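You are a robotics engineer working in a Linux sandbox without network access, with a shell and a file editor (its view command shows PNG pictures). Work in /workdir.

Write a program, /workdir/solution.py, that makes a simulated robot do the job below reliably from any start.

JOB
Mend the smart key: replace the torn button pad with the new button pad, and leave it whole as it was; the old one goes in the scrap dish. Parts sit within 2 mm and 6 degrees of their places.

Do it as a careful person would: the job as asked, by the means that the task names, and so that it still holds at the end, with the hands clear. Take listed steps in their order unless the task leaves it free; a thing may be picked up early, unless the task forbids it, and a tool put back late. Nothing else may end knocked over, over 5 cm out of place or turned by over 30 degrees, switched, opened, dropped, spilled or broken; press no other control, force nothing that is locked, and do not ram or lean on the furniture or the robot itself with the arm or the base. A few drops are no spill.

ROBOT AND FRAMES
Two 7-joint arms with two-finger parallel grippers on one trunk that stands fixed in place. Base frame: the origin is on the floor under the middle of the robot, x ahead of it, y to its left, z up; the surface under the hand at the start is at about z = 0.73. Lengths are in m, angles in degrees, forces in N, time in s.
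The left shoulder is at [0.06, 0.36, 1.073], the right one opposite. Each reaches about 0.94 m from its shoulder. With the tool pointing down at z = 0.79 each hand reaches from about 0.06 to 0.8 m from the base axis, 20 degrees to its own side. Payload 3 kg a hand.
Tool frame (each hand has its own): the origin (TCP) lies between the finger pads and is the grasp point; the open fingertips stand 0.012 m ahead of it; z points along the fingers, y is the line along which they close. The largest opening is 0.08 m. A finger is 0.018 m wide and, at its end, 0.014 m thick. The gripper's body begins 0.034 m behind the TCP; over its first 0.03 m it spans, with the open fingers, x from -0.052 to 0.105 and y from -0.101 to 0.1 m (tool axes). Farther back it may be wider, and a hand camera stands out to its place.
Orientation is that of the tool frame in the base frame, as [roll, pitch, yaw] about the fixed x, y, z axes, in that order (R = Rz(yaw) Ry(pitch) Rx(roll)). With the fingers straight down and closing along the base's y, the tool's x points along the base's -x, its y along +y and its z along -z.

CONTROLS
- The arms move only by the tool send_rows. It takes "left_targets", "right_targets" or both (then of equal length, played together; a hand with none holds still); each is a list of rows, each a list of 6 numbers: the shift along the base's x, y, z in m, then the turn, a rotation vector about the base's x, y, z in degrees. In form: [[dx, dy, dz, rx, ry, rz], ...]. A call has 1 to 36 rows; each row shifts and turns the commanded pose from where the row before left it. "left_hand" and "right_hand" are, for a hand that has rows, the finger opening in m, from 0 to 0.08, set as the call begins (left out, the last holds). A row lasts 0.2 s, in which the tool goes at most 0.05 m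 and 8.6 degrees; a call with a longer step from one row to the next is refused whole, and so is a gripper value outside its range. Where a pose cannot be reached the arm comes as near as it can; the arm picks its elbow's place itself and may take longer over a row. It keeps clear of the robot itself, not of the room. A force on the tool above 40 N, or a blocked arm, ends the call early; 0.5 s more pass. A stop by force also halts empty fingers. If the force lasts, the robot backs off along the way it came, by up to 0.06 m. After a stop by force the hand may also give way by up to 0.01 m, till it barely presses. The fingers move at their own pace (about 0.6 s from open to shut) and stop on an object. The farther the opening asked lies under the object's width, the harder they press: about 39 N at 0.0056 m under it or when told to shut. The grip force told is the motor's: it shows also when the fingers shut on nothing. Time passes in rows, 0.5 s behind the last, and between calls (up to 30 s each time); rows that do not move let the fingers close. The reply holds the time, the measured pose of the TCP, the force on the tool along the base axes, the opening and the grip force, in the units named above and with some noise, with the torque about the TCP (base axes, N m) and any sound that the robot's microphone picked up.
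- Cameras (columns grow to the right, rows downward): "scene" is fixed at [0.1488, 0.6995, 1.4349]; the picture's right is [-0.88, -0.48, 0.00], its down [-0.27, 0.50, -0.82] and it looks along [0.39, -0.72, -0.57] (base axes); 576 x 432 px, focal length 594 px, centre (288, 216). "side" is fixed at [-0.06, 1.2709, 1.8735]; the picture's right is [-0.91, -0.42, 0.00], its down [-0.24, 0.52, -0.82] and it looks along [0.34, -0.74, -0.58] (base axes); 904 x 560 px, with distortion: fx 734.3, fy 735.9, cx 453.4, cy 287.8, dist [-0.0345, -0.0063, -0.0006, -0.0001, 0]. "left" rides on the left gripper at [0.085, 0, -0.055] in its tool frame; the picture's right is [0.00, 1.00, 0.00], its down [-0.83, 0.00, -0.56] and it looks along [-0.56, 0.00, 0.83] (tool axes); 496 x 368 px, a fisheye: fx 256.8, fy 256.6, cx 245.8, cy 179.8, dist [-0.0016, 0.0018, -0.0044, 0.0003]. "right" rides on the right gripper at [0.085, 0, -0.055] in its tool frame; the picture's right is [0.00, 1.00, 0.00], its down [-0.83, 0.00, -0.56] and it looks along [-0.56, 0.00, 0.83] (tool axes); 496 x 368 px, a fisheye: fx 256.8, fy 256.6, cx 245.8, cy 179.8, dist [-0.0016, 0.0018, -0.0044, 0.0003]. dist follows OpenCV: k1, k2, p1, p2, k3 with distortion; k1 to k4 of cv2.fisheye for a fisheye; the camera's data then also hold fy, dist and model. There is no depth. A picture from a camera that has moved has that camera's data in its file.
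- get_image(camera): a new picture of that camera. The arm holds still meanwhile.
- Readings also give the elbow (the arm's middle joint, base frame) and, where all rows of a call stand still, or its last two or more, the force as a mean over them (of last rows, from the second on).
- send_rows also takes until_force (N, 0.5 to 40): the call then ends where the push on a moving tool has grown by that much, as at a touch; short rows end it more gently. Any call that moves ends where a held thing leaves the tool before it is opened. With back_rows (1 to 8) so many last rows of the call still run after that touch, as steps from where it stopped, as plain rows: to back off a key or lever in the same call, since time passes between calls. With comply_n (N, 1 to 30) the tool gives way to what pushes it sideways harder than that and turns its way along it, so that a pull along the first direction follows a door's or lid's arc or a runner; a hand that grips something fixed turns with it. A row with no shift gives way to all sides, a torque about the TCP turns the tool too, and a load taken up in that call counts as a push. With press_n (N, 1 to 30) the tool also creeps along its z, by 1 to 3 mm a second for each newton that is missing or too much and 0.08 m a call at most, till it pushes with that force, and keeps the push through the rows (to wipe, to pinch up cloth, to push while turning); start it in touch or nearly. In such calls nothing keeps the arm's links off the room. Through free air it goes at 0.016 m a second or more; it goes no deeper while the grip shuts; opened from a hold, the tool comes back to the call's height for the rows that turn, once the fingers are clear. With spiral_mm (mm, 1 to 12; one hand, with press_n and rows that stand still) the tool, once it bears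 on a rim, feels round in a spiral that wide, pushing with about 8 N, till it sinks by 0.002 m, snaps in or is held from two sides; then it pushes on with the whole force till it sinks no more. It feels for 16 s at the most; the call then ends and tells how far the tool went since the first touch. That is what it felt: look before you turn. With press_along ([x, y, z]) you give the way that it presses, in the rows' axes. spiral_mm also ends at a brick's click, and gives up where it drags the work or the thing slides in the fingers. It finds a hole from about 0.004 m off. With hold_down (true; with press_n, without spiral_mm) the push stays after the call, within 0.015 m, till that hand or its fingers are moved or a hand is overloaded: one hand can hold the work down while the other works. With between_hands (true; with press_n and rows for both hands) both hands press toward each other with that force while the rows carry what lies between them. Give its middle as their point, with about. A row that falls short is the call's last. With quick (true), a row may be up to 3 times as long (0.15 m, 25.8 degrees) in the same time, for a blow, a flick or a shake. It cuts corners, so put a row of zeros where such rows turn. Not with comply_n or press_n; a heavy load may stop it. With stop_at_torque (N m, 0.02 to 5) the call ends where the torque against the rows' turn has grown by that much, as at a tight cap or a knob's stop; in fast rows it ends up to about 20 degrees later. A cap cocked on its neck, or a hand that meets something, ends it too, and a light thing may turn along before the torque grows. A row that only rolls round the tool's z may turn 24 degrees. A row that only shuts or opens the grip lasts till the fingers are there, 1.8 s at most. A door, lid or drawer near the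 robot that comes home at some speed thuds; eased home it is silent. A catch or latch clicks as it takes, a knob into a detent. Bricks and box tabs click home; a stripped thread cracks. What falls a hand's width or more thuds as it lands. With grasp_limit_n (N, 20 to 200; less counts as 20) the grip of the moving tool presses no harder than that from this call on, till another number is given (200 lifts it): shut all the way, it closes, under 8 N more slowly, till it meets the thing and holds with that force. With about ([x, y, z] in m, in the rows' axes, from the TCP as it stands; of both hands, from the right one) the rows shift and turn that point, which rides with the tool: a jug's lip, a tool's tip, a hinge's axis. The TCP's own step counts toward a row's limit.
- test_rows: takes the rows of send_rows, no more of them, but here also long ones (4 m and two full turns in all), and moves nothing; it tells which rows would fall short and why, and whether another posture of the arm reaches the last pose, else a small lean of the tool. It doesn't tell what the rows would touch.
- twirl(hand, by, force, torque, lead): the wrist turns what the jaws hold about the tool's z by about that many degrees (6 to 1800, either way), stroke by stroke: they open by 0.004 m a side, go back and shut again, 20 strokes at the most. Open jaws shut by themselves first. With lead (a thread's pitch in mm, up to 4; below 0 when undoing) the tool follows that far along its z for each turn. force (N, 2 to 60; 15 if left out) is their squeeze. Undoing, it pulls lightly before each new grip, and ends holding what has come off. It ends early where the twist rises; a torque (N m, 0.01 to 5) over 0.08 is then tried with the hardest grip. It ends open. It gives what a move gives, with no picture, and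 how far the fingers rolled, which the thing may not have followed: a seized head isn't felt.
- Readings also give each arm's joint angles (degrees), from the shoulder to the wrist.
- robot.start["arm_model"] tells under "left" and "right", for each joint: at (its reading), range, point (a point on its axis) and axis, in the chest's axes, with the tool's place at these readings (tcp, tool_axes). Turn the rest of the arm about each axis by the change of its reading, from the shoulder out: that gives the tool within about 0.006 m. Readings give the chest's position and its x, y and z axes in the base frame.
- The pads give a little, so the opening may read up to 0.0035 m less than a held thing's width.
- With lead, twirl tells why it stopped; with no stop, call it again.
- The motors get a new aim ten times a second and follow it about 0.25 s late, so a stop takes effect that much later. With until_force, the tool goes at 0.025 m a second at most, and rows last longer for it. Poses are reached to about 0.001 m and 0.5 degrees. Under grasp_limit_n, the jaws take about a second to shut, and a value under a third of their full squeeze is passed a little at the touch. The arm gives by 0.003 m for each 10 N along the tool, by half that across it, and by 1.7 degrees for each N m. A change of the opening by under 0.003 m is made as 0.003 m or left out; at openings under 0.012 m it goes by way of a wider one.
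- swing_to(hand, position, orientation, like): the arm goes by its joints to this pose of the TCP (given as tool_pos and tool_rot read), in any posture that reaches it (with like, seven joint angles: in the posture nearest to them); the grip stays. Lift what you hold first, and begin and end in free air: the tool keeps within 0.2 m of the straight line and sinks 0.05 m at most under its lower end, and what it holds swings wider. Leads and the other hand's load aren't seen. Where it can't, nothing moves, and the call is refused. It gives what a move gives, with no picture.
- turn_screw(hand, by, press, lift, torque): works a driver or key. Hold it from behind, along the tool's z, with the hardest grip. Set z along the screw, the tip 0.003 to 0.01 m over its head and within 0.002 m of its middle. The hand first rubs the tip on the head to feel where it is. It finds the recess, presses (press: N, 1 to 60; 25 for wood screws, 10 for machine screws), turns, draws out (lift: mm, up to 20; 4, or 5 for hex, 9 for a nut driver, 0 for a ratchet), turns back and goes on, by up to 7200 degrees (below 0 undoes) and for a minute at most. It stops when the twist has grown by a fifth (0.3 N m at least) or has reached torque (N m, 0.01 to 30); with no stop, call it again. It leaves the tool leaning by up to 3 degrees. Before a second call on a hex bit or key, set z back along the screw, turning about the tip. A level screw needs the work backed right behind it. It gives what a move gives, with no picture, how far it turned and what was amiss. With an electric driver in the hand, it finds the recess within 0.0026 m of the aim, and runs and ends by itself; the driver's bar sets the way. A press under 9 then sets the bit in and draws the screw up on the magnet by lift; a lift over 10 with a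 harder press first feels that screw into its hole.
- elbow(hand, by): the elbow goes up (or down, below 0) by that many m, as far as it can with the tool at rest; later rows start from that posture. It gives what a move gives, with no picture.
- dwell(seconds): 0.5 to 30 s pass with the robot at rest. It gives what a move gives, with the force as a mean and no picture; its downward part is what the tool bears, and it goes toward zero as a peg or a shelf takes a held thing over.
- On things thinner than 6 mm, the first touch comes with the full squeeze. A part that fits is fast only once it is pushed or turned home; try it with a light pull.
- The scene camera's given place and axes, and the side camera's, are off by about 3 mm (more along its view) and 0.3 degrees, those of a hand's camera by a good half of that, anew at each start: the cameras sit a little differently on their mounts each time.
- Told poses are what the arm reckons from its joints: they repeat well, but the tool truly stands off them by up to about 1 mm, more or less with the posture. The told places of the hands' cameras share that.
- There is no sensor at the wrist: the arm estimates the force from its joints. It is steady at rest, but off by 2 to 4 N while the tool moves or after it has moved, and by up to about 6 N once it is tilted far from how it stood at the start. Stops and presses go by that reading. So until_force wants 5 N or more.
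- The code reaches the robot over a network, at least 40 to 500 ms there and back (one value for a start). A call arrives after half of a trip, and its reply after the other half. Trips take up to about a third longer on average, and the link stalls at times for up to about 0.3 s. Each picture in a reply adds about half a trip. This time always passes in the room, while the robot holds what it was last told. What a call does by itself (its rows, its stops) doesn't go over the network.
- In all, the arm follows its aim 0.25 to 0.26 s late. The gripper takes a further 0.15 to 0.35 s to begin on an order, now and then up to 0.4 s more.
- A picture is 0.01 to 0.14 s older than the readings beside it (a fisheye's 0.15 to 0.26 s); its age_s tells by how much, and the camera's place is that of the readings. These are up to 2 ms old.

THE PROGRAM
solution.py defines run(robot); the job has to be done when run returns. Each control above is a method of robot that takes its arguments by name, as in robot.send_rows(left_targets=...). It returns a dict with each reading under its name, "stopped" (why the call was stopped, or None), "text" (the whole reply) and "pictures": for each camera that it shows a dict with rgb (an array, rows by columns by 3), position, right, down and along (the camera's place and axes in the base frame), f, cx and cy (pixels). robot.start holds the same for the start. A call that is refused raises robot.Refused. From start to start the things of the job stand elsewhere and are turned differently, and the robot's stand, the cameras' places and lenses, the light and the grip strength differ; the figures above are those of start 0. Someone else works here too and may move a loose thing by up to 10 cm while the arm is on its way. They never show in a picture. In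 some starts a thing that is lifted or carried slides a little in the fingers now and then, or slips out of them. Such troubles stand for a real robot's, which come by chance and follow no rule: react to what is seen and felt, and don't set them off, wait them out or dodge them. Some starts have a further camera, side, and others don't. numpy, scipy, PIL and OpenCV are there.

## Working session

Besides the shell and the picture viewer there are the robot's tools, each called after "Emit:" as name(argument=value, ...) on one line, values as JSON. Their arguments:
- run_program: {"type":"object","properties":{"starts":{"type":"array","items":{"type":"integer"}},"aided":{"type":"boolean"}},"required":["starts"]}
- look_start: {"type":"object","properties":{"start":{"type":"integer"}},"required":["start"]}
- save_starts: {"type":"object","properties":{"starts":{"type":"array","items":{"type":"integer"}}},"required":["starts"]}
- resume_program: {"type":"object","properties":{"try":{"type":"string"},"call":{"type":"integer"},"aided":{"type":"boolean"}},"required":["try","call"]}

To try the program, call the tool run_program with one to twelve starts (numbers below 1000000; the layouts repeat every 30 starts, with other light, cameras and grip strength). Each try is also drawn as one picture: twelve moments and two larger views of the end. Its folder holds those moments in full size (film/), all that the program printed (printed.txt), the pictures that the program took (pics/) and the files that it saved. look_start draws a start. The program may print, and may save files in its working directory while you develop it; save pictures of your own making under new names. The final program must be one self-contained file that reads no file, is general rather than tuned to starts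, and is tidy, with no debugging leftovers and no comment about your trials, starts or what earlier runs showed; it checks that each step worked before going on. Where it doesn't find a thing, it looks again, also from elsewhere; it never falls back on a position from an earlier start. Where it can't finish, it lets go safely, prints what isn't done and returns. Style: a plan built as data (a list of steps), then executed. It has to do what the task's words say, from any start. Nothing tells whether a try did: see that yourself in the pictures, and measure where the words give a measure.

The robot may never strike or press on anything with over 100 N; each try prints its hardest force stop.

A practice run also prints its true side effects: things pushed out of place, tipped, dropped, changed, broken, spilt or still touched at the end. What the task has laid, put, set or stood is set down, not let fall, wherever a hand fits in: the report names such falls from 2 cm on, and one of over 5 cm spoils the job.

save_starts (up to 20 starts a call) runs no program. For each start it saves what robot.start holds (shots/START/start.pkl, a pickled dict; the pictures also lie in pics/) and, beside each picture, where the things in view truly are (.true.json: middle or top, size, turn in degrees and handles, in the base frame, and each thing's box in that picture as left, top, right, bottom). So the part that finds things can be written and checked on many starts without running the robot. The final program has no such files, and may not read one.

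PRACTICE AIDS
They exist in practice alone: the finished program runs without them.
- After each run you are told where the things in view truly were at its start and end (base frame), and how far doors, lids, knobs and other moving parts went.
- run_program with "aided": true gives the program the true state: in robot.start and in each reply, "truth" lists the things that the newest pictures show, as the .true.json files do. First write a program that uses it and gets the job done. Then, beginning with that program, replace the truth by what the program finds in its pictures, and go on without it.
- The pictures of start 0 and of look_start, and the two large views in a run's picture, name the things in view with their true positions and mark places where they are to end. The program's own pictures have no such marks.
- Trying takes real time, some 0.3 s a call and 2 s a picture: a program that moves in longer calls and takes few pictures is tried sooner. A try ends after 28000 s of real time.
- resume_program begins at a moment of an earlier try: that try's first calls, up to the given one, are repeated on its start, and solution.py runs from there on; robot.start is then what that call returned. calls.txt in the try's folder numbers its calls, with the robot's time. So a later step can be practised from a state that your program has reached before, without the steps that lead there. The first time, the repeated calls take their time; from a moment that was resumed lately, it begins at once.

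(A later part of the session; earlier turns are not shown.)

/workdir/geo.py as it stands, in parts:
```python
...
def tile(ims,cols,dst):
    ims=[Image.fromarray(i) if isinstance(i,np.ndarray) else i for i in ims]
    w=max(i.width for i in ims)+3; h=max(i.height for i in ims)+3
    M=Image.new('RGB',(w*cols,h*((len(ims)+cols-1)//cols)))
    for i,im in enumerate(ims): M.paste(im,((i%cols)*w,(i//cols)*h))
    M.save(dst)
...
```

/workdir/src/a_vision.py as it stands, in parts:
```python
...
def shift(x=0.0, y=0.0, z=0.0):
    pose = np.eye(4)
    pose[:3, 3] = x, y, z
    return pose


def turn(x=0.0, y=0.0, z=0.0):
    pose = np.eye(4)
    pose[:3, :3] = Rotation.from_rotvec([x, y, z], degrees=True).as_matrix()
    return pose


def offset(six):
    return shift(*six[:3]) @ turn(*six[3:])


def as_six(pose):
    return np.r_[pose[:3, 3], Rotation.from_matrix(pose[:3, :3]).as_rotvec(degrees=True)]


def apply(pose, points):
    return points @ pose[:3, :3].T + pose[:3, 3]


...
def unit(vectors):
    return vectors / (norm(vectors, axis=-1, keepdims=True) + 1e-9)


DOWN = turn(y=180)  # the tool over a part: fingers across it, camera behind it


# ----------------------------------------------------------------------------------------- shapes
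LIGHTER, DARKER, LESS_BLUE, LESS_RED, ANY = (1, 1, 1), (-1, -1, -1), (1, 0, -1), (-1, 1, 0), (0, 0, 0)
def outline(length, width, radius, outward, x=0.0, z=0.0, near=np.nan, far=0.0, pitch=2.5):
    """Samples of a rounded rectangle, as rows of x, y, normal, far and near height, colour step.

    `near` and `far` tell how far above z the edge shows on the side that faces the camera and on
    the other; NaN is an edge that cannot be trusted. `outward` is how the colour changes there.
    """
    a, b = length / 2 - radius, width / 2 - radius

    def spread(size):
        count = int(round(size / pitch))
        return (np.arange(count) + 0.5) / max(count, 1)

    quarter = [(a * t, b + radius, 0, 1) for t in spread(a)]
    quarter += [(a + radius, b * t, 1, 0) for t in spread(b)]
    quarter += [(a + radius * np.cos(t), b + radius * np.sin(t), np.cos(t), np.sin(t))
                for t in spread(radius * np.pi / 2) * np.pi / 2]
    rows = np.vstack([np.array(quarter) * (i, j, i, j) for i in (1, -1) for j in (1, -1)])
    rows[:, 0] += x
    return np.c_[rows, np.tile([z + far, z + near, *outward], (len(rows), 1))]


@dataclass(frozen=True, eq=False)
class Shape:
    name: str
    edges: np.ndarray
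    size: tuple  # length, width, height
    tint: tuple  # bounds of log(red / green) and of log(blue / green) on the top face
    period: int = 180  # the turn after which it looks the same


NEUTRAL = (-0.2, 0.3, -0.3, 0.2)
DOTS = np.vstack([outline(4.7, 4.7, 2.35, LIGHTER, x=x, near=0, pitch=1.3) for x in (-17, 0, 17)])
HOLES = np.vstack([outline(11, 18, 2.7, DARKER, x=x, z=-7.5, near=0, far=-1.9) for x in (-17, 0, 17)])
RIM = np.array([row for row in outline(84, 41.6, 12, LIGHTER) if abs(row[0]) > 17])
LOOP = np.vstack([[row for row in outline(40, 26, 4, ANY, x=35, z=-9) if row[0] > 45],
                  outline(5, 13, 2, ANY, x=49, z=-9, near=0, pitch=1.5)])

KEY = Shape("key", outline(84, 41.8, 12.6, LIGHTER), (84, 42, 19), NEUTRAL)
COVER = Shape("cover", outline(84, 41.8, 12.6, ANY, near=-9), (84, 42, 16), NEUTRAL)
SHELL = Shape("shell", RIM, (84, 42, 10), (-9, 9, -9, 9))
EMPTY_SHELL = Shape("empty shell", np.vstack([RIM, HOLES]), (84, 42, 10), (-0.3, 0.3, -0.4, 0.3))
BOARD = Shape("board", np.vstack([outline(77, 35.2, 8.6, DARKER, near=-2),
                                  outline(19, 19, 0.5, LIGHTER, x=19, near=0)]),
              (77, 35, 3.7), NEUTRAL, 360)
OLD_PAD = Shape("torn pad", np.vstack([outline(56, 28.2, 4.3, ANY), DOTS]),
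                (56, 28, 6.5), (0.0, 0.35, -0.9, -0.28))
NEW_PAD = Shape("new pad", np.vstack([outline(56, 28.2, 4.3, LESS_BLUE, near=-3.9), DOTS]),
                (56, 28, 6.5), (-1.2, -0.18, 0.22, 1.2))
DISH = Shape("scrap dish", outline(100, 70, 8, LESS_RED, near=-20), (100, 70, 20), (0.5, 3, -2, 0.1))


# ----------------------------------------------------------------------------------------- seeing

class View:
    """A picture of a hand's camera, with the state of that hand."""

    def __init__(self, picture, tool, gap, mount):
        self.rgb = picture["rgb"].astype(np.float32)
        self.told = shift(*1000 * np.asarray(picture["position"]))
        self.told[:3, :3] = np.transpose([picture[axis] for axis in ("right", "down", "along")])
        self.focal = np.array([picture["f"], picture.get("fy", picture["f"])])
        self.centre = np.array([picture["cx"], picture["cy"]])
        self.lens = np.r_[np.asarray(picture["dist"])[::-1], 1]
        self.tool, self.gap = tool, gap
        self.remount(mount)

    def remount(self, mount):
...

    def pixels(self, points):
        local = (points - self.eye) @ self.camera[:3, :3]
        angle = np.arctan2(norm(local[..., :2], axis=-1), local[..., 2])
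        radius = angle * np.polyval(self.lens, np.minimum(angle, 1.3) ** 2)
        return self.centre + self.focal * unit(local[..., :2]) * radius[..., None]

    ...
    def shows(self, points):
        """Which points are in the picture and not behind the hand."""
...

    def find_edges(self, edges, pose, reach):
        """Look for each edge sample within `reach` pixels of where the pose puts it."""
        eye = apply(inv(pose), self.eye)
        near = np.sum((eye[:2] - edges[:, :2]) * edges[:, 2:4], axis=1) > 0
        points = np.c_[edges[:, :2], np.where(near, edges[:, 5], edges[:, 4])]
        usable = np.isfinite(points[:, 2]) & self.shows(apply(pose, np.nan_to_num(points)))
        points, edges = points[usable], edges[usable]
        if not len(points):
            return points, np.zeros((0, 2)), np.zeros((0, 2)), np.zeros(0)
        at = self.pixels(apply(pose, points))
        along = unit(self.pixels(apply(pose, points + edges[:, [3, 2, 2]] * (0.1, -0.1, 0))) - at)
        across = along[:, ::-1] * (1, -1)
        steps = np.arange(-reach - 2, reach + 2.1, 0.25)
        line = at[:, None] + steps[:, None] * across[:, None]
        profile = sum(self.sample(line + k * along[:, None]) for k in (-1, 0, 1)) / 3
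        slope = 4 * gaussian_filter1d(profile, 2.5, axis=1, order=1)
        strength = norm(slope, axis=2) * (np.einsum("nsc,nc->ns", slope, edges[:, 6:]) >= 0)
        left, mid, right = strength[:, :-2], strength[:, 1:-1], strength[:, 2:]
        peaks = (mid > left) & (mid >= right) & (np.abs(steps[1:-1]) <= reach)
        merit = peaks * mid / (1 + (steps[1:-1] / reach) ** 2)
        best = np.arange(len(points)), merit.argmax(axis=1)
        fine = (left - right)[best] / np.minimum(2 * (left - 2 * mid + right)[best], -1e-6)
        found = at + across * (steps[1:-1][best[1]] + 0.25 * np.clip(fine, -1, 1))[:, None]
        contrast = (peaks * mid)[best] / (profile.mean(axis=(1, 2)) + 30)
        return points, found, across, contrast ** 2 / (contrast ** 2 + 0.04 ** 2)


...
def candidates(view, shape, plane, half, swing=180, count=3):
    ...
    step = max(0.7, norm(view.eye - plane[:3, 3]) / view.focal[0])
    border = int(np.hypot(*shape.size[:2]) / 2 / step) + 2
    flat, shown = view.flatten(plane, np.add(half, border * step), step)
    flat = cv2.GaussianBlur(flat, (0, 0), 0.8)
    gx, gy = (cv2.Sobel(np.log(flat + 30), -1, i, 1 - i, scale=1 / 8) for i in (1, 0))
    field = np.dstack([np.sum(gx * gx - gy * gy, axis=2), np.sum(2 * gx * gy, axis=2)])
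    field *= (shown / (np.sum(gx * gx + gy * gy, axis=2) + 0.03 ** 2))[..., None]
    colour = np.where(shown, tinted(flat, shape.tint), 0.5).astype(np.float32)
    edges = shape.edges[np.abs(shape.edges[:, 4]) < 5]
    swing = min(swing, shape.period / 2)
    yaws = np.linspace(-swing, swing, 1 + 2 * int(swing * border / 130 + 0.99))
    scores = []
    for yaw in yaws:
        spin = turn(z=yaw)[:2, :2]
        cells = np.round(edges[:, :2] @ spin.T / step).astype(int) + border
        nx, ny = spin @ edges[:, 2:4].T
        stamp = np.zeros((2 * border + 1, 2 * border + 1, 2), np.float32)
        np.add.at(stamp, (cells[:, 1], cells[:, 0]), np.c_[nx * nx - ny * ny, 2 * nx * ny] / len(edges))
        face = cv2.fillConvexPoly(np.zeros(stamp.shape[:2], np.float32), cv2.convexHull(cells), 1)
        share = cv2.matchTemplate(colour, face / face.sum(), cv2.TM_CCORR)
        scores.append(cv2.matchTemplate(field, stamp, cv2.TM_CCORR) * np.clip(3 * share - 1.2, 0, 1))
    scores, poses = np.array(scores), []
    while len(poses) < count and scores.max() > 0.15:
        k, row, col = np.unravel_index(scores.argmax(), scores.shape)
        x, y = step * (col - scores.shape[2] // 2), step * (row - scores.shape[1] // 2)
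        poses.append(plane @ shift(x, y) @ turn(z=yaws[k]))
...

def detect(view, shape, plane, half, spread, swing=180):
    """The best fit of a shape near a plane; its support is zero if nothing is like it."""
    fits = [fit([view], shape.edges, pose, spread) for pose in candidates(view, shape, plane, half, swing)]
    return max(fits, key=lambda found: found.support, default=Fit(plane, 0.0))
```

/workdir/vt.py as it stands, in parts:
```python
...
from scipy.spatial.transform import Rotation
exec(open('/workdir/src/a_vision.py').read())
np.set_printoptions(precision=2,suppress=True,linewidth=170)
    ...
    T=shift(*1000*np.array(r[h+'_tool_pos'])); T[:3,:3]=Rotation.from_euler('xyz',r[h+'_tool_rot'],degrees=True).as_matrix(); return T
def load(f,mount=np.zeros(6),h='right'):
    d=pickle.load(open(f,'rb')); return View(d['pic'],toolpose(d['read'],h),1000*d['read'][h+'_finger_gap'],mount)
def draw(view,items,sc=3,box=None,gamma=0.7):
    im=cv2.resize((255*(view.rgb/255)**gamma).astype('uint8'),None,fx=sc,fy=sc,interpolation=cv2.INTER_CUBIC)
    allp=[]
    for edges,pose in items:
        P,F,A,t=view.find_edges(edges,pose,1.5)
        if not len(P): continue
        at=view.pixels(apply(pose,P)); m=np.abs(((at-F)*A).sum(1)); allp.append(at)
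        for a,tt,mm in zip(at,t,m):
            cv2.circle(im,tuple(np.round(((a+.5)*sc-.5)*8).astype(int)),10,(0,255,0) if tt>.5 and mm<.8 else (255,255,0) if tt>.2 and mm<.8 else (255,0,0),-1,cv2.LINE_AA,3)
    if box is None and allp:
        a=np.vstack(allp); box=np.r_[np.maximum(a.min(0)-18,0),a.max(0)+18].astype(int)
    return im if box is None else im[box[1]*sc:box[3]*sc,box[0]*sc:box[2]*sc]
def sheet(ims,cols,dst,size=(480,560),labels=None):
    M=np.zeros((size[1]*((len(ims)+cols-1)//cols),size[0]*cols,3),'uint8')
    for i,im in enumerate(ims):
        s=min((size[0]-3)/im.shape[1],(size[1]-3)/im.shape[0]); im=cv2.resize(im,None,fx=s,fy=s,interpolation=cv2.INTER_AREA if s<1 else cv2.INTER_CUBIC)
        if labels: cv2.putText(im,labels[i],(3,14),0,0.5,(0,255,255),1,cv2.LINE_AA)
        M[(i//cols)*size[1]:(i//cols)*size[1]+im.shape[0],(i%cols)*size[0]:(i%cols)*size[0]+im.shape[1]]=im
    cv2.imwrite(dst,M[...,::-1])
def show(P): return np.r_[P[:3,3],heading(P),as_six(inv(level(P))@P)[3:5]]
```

```bash
cd /workdir; python3 - <<'E'
s=open('src/a_vision.py').read()
def rep(a,b,n=1):
    global s
    assert s.count(a)>=1,a
    s=s.replace(a,b)
rep('''    """Samples of a rounded rectangle, as rows of x, y, normal, far and near height, colour step.

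    `near` and `far` tell how far above z the edge shows on the side that faces the camera and on
    the other; NaN is an edge that cannot be trusted. `outward` is how the colour changes there.
    """''','''    """Edge samples of a rounded rectangle: rows of x, y, far z, near z, direction, colour step.

    `near` and `far` tell how far above z the edge shows on the side that faces the camera and on
    the other; NaN is an edge that cannot be trusted. `outward` is how the colour changes there.
    """''')
rep('''    rows = np.vstack([np.array(quarter) * (i, j, i, j) for i in (1, -1) for j in (1, -1)])
    rows[:, 0] += x
    return np.c_[rows, np.tile([z + far, z + near, *outward], (len(rows), 1))]
''','''    return np.array([(x + i * px, j * py, z + far, z + near, j * ny, -i * nx, 0, *outward)
                     for px, py, nx, ny in quarter for i in (1, -1) for j in (1, -1)])


def finger_edges(gap):
    """Edge samples of the two dark finger pads, in the tool frame."""
    rows = []
    for side in (1, -1):
        for start, end in np.array(FINGER_PAD) + (0, gap / 2, 0):
            start, end = (start, end) if side > 0 else (end * (1, -1, 1), start * (1, -1, 1))
            for x, y, z in np.linspace(start, end, int(norm(end - start))):
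                rows.append((x, y, z, z, *unit(end - start), *LIGHTER))
    return np.array(rows)
''')
rep('''NEUTRAL = (''','''FINGER_PAD = (((9, 3, 10), (9, 9, 10)), ((9, 10, 8), (9, 10, -4)),
              ((7, 9, -6), (-7, 9, -6)), ((-9, 8, -6), (-9, 3, -6)))
NEUTRAL = (''')
a=s.index('    def __init__(self, picture, tool, gap, mount):'); b=s.index('    def pixels(self')
s=s[:a]+'''    def __init__(self, picture, tool, gap, mount):
        self.rgb = picture["rgb"].astype(np.float32)
        self.focal = np.array([picture["f"], picture.get("fy", picture["f"])])
        self.centre = np.array([picture["cx"], picture["cy"]])
        self.lens = np.r_[np.asarray(picture["dist"])[::-1], 1]
        self.tool, self.gap = tool, gap
        self.camera = tool @ mount
        self.eye = self.camera[:3, 3]

'''+s[b:]
rep('''        near = np.sum((eye[:2] - edges[:, :2]) * edges[:, 2:4], axis=1) > 0
        points = np.c_[edges[:, :2], np.where(near, edges[:, 5], edges[:, 4])]
        usable = np.isfinite(points[:, 2]) & self.shows(apply(pose, np.nan_to_num(points)))
''','''        near = np.cross(edges[:, 4:7], eye - edges[:, :3])[:, 2] > 0
        points = np.c_[edges[:, :2], np.where(near, edges[:, 3], edges[:, 2])]
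        usable = np.isfinite(points[:, 2])
        if not on_hand:
            usable &= self.shows(apply(pose, np.nan_to_num(points)))
''')
rep('def find_edges(self, edges, pose, reach):','def find_edges(self, edges, pose, reach, on_hand=False):')
rep('points + edges[:, [3, 2, 2]] * (0.1, -0.1, 0)','points + 0.1 * edges[:, 4:7]')
rep('slope, edges[:, 6:])','slope, edges[:, 7:])')
rep('np.abs(shape.edges[:, 4]) < 5]','np.abs(shape.edges[:, 2]) < 5]')
rep('''        nx, ny = spin @ edges[:, 2:4].T''','''        tx, ty = spin @ edges[:, 4:6].T''')
rep('np.c_[nx * nx - ny * ny, 2 * nx * ny]','np.c_[ty * ty - tx * tx, -2 * tx * ty]')
a=s.index('@dataclass\nclass Fit:'); b=s.index('def detect(')
s=s[:a]+'''@dataclass
class Fit:
    pose: np.ndarray
    support: float  # the share of the edges in sight that the picture bears out


def fit(view, edges, start, spread, prior=None, on_hand=False):
    """Fit a pose to the edges in a view, beginning at `start`.

    `spread` is how far the six numbers of the pose may be expected to lie from `prior`.
    """
    prior = start if prior is None else prior
    x, stiffness = as_six(inv(prior) @ start), np.power(spread, -2.0)

    def misses(x):
        return np.sum((view.pixels(apply(prior @ offset(x), points)) - found) * across, axis=1)

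    for reach in (5, 4, 3, 2, 1.5, 1.5):
        points, found, across, trust = view.find_edges(edges, prior @ offset(x), reach, on_hand)
        miss, move = misses(x), np.zeros(6)
        slopes = np.transpose([(misses(x + d) - miss) / 0.01 for d in 0.01 * np.eye(6)])
        for _ in range(6):
            weighted = slopes.T * trust / (1 + ((miss + slopes @ move) / (0.35 * reach)) ** 2)
            move = np.linalg.solve(weighted @ slopes + np.diag(stiffness), -weighted @ miss - stiffness * x)
        x = x + move
    agreed = np.sum(trust * (np.abs(misses(x)) < 0.8))
    return Fit(prior @ offset(x), agreed / max(len(trust), 0.5 * len(edges)))


def true_mount(picture, gap):
    """Where the camera really sits on the hand, from where it sees the fingers."""
    view, origin = View(picture, np.eye(4), gap, MOUNT), shift(*MOUNT[:3, 3])
    edges = finger_edges(gap)
    edges[:, :4] -= MOUNT[[0, 1, 2, 2], 3]
    fits = [fit(view, edges, shift(x, y) @ origin, (2, 2, 2, 0.17, 0.17, 0.17), origin, on_hand=True)
            for x in (0, -4, 4) for y in (0, -2.5, 2.5)]
    best = max(fits, key=lambda found: found.support)
    return Fit(origin @ inv(best.pose) @ MOUNT, best.support)


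'''+s[b:]
rep('fit([view], shape.edges','fit(view, shape.edges')
rep('''camera behind it
''','''camera behind it
MOUNT = shift(85, 0, -55) @ turn(y=-34.27) @ turn(z=90)  # a hand's camera in its tool frame
''')
open('src/a_vision.py','w').write(s)
s=open('vt.py').read()
rep("def load(f,mount=np.zeros(6),h='right'):","M0=shift(85.61,-0.3,-57.06)@turn(0.01,0.04,-0.1)@turn(y=-34.27)@turn(z=90)\ndef load(f,mount=M0,h='right'):")
rep("def draw(view,items,sc=3,box=None,gamma=0.7):","def draw(view,items,sc=3,box=None,gamma=0.7,on_hand=False):")
rep("view.find_edges(edges,pose,1.5)","view.find_edges(edges,pose,1.5,on_hand)")
open('vt.py','w').write(s)
E
cat > t5.py <<'E'
from vt import *
import vt,glob
from scipy.optimize import least_squares
print(MOUNT[:3,:3].T)
fs=['runs/009_start0/cov3.pkl','runs/012_start0/n0.pkl','runs/014_start0/c8.pkl','runs/011_start0/new3.pkl','runs/011_start0/new1.pkl','runs/011_start0/dish.pkl','runs/012_start0/s0.pkl','runs/012_start0/n5.pkl','runs/011_start0/stkt1.pkl','runs/009_start0/stk4.pkl','runs/012_start0/s5.pkl','runs/012_start0/n1.pkl']
V=[load(f) for f in fs]
def model(q):
    xa,za,zb,y1,y2,y3,y4,zd=q
    return (((xa,3,za),(xa,9,za)),((xa,y1,za-1.5),(xa,y2,zb+2)),((xa-2,y3,zb),(-xa+2,y4,zb)),((-xa,7.5,zd),(-xa,3,zd)))
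q=np.array([9,9.7,-6,10.5,10.5,9.5,9.5,-6])
def rows(q,gap):
    vt.FINGER_PAD=model(q); out=[]
    for side in (1,-1):
        for (a,b),n in zip(np.array(model(q))+(0,gap/2,0),(6,12,14,5)):
            a,b=(a,b) if side>0 else (b*(1,-1,1),a*(1,-1,1))
            for x,y,z in np.linspace(a,b,n): out.append((x,y,z,z,*unit(b-a),*LIGHTER))
    return np.array(out)
for reach in (6,4,2,1.5):
    M=[v.find_edges(rows(q,v.gap),v.tool,reach,True) for v in V]
    def res(q): return np.concatenate([np.sum((v.pixels(apply(v.tool,rows(q,v.gap)[:,:3]))-m[1])*m[2],1)*m[3] for v,m in zip(V,M)])
    q=least_squares(res,q,loss='cauchy',f_scale=reach/3).x; print(q,np.median(np.abs(res(q))))
sheet([draw(v,[(rows(q,v.gap),v.tool)],sc=4,on_hand=True) for v in V[:6]],2,'v/a.png',(1000,400))
E
python3 t5.py
```

```text
[[ 0.    1.    0.  ]
 [-0.83  0.   -0.56]
 [-0.56  0.    0.83]]
[ 9.16  9.11 -6.07  9.13  9.21  7.84  7.82 -5.34] 0.18923705836379165
[ 9.16  9.12 -6.07  9.13  9.21  7.85  7.83 -5.31] 0.18557052646690816
[ 9.15  9.15 -6.07  9.14  9.24  7.85  7.83 -5.31] 0.1798284765749752
[ 9.14  9.17 -6.08  9.14  9.26  7.85  7.83 -5.32] 0.17385887031310682
```

View /workdir/v/a.png

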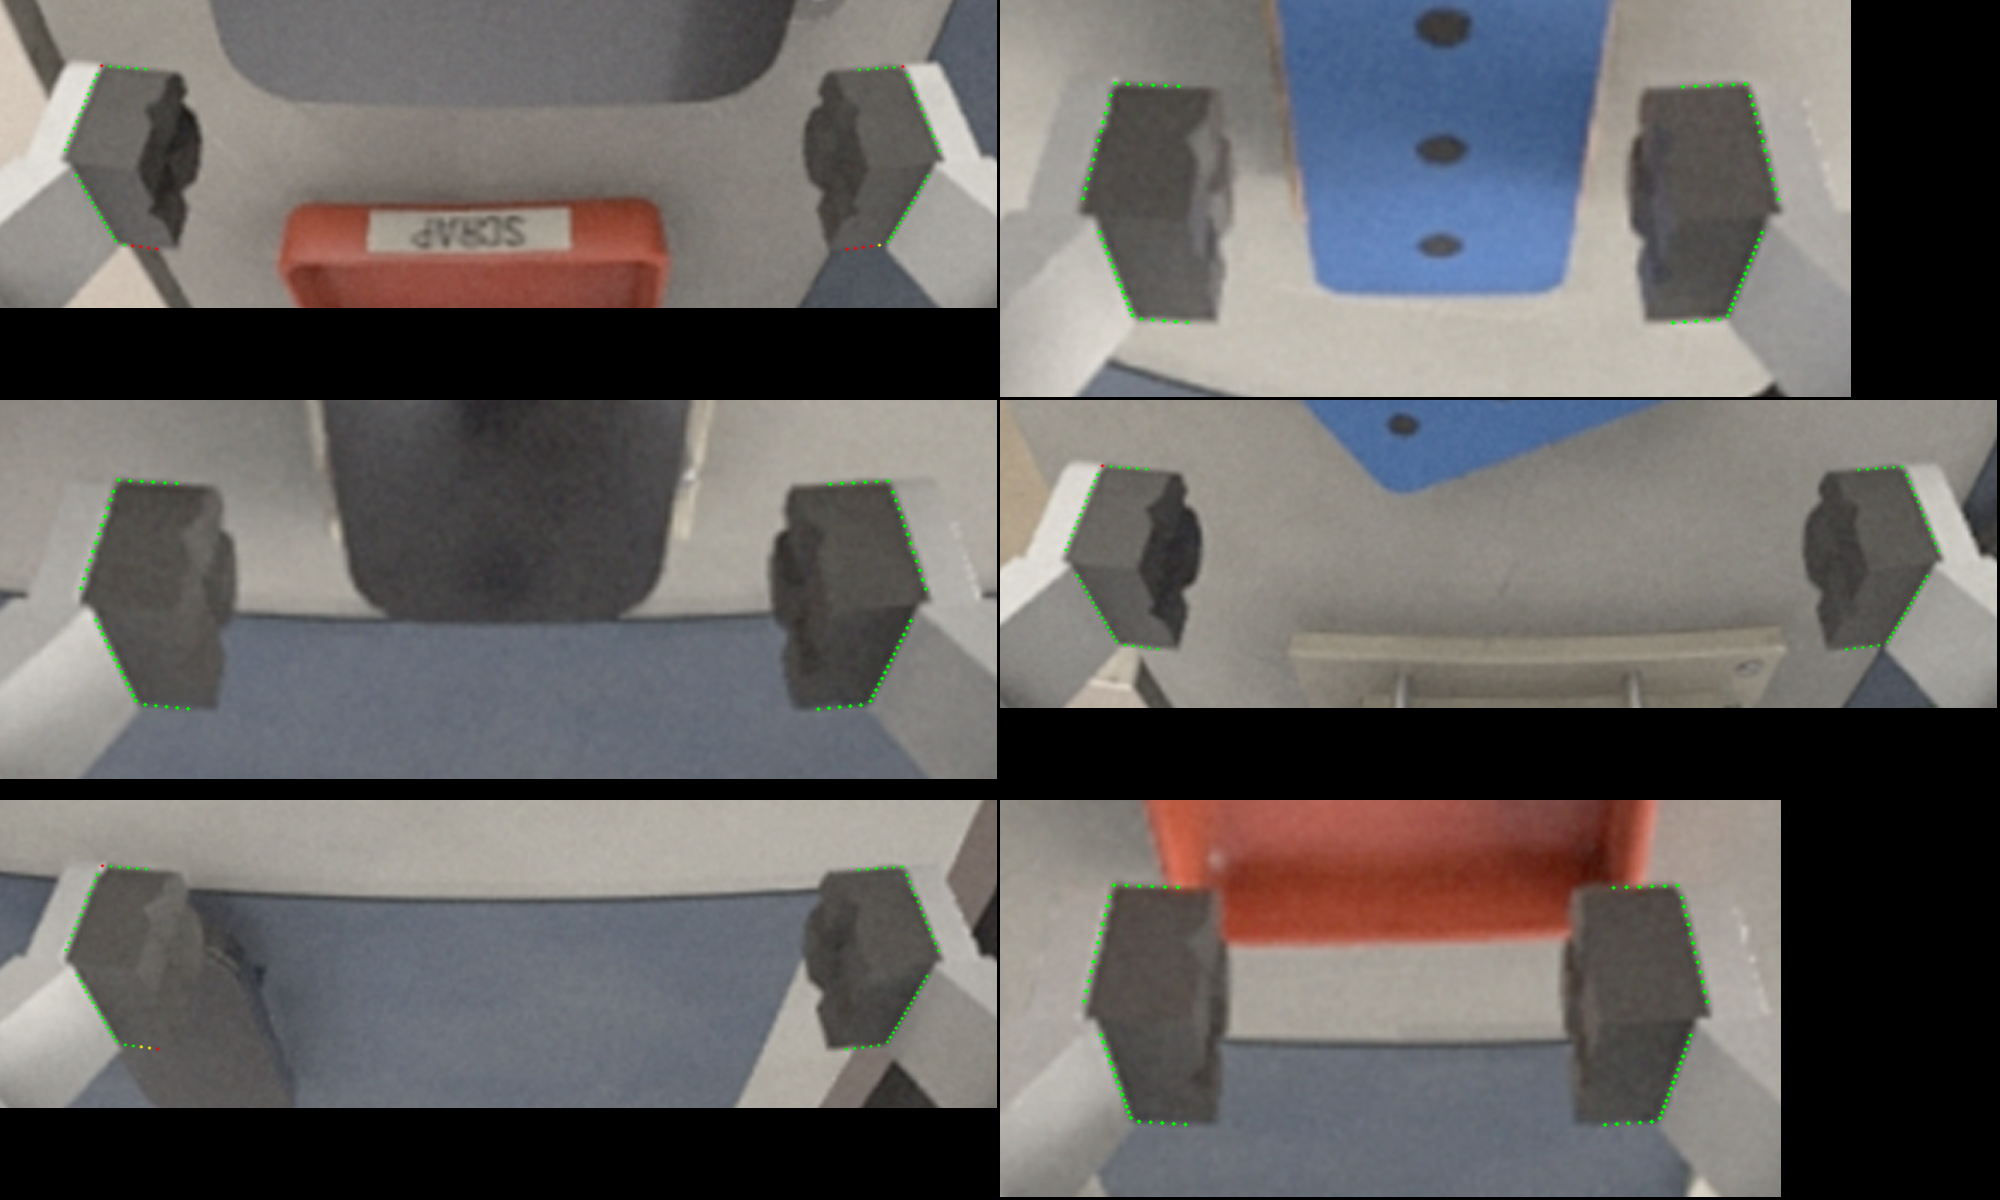

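```bash
cd /workdir; python3 - <<'E'
s=open('src/a_vision.py').read()
a=s.index('FINGER_PAD = ('); b=s.index('NEUTRAL = (')
s=s[:a]+'''FINGER_PAD = (((9.1, 2, 9.2), (9.1, 8, 9.2)), ((9.1, 9.15, 7.7), (9.1, 9.25, -4.1)),
              ((7.1, 7.85, -6.1), (-7.1, 7.85, -6.1)), ((-9.1, 7, -5.35), (-9.1, 2, -5.35)))
'''+s[b:]
open('src/a_vision.py','w').write(s)
E
cat > t6.py <<'E'
from vt import *
import glob
def rel(M): return np.r_[M[:3,3]-MOUNT[:3,3],Rotation.from_matrix(M[:3,:3]@MOUNT[:3,:3].T).as_rotvec(degrees=True)]
print('BA',rel(M0))
for f in ['runs/009_start0/cov3.pkl','runs/012_start0/n0.pkl','runs/014_start0/c8.pkl','runs/011_start0/new3.pkl','runs/011_start0/new1.pkl','runs/011_start0/dish.pkl','runs/012_start0/s0.pkl','runs/012_start0/n5.pkl','runs/011_start0/stkt1.pkl','runs/009_start0/stk4.pkl','runs/009_start0/cov1.pkl','runs/009_start0/cov5.pkl']:
    d=pickle.load(open(f,'rb')); t=time.process_time(); r=true_mount(d['pic'],1000*d['read']['right_finger_gap']); print(f[-12:],d['read']['right_finger_gap'],rel(r.pose),round(r.support,2),round(time.process_time()-t,2))
A=[];D=[]
for f in sorted(glob.glob('shots/*/start.pkl')):
    st=pickle.load(open(f,'rb'))
    for h in ('right','left'):
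        r=true_mount(st['pictures'][h],1000*st[h+'_finger_gap']); A.append(np.r_[rel(r.pose),r.support])
        if 'shots/0/' in f or r.support<0.7: print(f,h,A[-1])
A=np.array(A); print(A.mean(0),A.std(0),A.min(0),A.max(0),sep='\n')
E
python3 t6.py
```

```text
BA [ 0.61 -0.3  -2.06  0.01  0.04 -0.1 ]
rt0/cov3.pkl 0.0799 [ 0.59 -0.21 -1.98  0.02 -0.02 -0.  ] 0.88 0.09
tart0/n0.pkl 0.0398 [ 0.5  -0.2  -1.87  0.02 -0.03  0.  ] 0.99 0.06
tart0/c8.pkl 0.0564 [ 0.67 -0.29 -1.97 -0.02 -0.02  0.01] 0.99 0.06
rt0/new3.pkl 0.0797 [ 0.57 -0.23 -1.95  0.01 -0.02 -0.  ] 0.99 0.05
rt0/new1.pkl 0.0797 [ 0.67 -0.29 -1.97 -0.02 -0.02  0.01] 0.95 0.06
rt0/dish.pkl 0.0334 [ 0.77 -0.28 -2.02  0.   -0.02 -0.01] 0.98 0.05
tart0/s0.pkl 0.0454 [ 0.77 -0.28 -2.11  0.01 -0.01 -0.02] 0.95 0.05
tart0/n5.pkl 0.0334 [ 0.76 -0.28 -2.04  0.   -0.02 -0.01] 0.98 0.05
t0/stkt1.pkl 0.0799 [ 0.72 -0.3  -2.   -0.01 -0.01 -0.  ] 0.98 0.05
rt0/stk4.pkl 0.0797 [ 0.77 -0.22 -2.11  0.01 -0.02  0.  ] 0.89 0.05
rt0/cov1.pkl 0.0799 [ 0.74 -0.3  -2.01  0.   -0.02 -0.  ] 0.99 0.05
rt0/cov5.pkl 0.0799 [ 0.6  -0.26 -1.87  0.03 -0.01 -0.01] 0.75 0.05
shots/0/start.pkl right [ 0.58 -0.25 -1.98  0.   -0.02 -0.01  0.91]
shots/0/start.pkl left [ 0.84  0.43  0.17  0.01  0.   -0.01  0.99]
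shots/1/start.pkl left [-0.98  2.49 -3.72 -0.03 -0.06 -0.04  0.57]
[-0.18  0.08 -0.04 -0.   -0.   -0.    0.95]
[1.32 1.05 1.76 0.06 0.02 0.04 0.05]
[-3.45 -1.86 -3.72 -0.15 -0.06 -0.1   0.57]
[3.42 2.49 4.24 0.13 0.04 0.09 0.99]
```

```bash
cd /workdir; sed -i 's/for x in (0, -4, 4) for y in (0, -2.5, 2.5)\]/for x in (-6, -3, 0, 3, 6) for y in (-2, 0, 2)]/' src/a_vision.py; cat > t7.py <<'E'
from vt import *
R9='runs/009_start0/';R11='runs/011_start0/';R12='runs/012_start0/';R13='runs/013_start0/'
ims=[];lab=[]
def go(f,shape,g,half=(15,15),spread=(5,5,3,2,2,5),drawit=False):
    v=load(f); t=time.process_time(); r=detect(v,shape,g,half,spread); print(f[-13:],shape.name,show(r.pose),'%.2f'%r.support,'%.2fs'%(time.process_time()-t))
    if drawit: ims.append(draw(v,[(shape.edges,r.pose)])); lab.append(f[-13:])
K=lambda z:shift(468,-7,z)@turn(z=90)
for i in (0,1):
    go(R9+f'cov{i}.pkl',KEY,K(771),drawit=i); go(R9+f'stk{i}.pkl',BOARD,K(762),drawit=i); go(R9+f'stk{i}.pkl',SHELL,K(762),drawit=i); go(R11+f'old{i}.pkl',OLD_PAD,K(758.5),drawit=i); go(R11+f'old{i}.pkl',SHELL,K(762)); go(R11+f'emp{i}.pkl',EMPTY_SHELL,K(762),drawit=i)
    go(R11+f'new{i}.pkl',NEW_PAD,shift(335,-10,750)@turn(z=90),drawit=i); go(R11+f'stkt{i}.pkl',BOARD,shift(510,135,736)@turn(z=90),drawit=i); go(R9+f'covt{i}.pkl',COVER,shift(400,135,748)@turn(z=90),drawit=i)
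    print()
go(R12+'n5.pkl',NEW_PAD,K(758.5)); go(R12+'n5.pkl',SHELL,K(762)); go(R12+'s5.pkl',BOARD,K(762)); go(R12+'s5.pkl',SHELL,K(762))
go(R11+'dish.pkl',DISH,shift(600,-10,750),drawit=True); go(R12+'c0.pkl',COVER,shift(400,135,748)@turn(z=90),drawit=True)
sheet(ims,5,'v/a.png',(400,600),lab)
E
python3 t7.py
```

```text
art0/cov0.pkl key [465.18  -9.54 770.76  90.05  -0.15   0.33] 0.96 0.37s
art0/stk0.pkl board [465.17  -9.69 762.61  89.83  -0.12   0.73] 0.99 0.52s
art0/stk0.pkl shell [465.23 -10.48 762.22  89.85   0.     0.46] 0.91 0.32s
art0/old0.pkl torn pad [465.07 -10.48 758.57  90.     0.3   -0.1 ] 0.99 0.16s
art0/old0.pkl shell [465.1  -10.44 762.1   89.97  -0.13   0.4 ] 0.89 0.33s
art0/emp0.pkl empty shell [465.14 -10.64 762.21  89.39   0.02   0.36] 0.97 0.33s
art0/new0.pkl new pad [331.12 -13.19 749.75 118.36   0.32   0.2 ] 0.98 0.16s
rt0/stkt0.pkl board [514.42 130.69 735.66  90.26   0.03   0.45] 0.98 0.51s
rt0/covt0.pkl cover [405.05 131.16 747.74  90.2   -0.16   0.03] 0.84 0.33s

art0/cov1.pkl key [465.27  -9.68 770.95  90.14  -0.26   0.05] 0.94 0.33s
art0/stk1.pkl board [465.06 -10.22 762.68  89.8   -0.21  -0.11] 0.99 0.52s
art0/stk1.pkl shell [465.17 -10.34 762.26  89.77   0.23   0.31] 0.84 0.32s
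art0/old1.pkl torn pad [465.04 -10.75 758.48  89.87   0.27  -0.18] 1.00 0.17s
art0/old1.pkl shell [465.08 -10.37 761.89  89.89   0.13   0.14] 0.87 0.32s
art0/emp1.pkl empty shell [465.4  -10.34 762.11  89.3   -0.03  -0.04] 0.91 0.33s
art0/new1.pkl new pad [330.85 -13.41 749.82 118.35   0.34   0.22] 0.98 0.16s
rt0/stkt1.pkl board [514.61 130.08 735.95  90.28   0.09  -0.  ] 0.99 0.50s
rt0/covt1.pkl cover [405.06 130.94 747.74  90.31  -0.05  -0.07] 0.84 0.32s

start0/n5.pkl new pad [465.88  -9.76 758.58  89.34   0.12  -0.19] 0.96 0.16s
start0/n5.pkl shell [465.45 -10.53 762.08  89.34  -0.03   0.19] 0.88 0.32s
start0/s5.pkl board [465.37  -9.55 762.74  89.5   -0.19   0.89] 0.94 0.51s
start0/s5.pkl shell [465.87 -10.37 762.19  89.7    0.19   0.36] 0.90 0.33s
art0/dish.pkl scrap dish [605.89 -13.03 747.53 -88.52   1.49  -0.72] 0.79 0.54s
start0/c0.pkl cover [405.09 129.19 747.78  90.44  -0.14  -1.47] 0.75 0.33s
```

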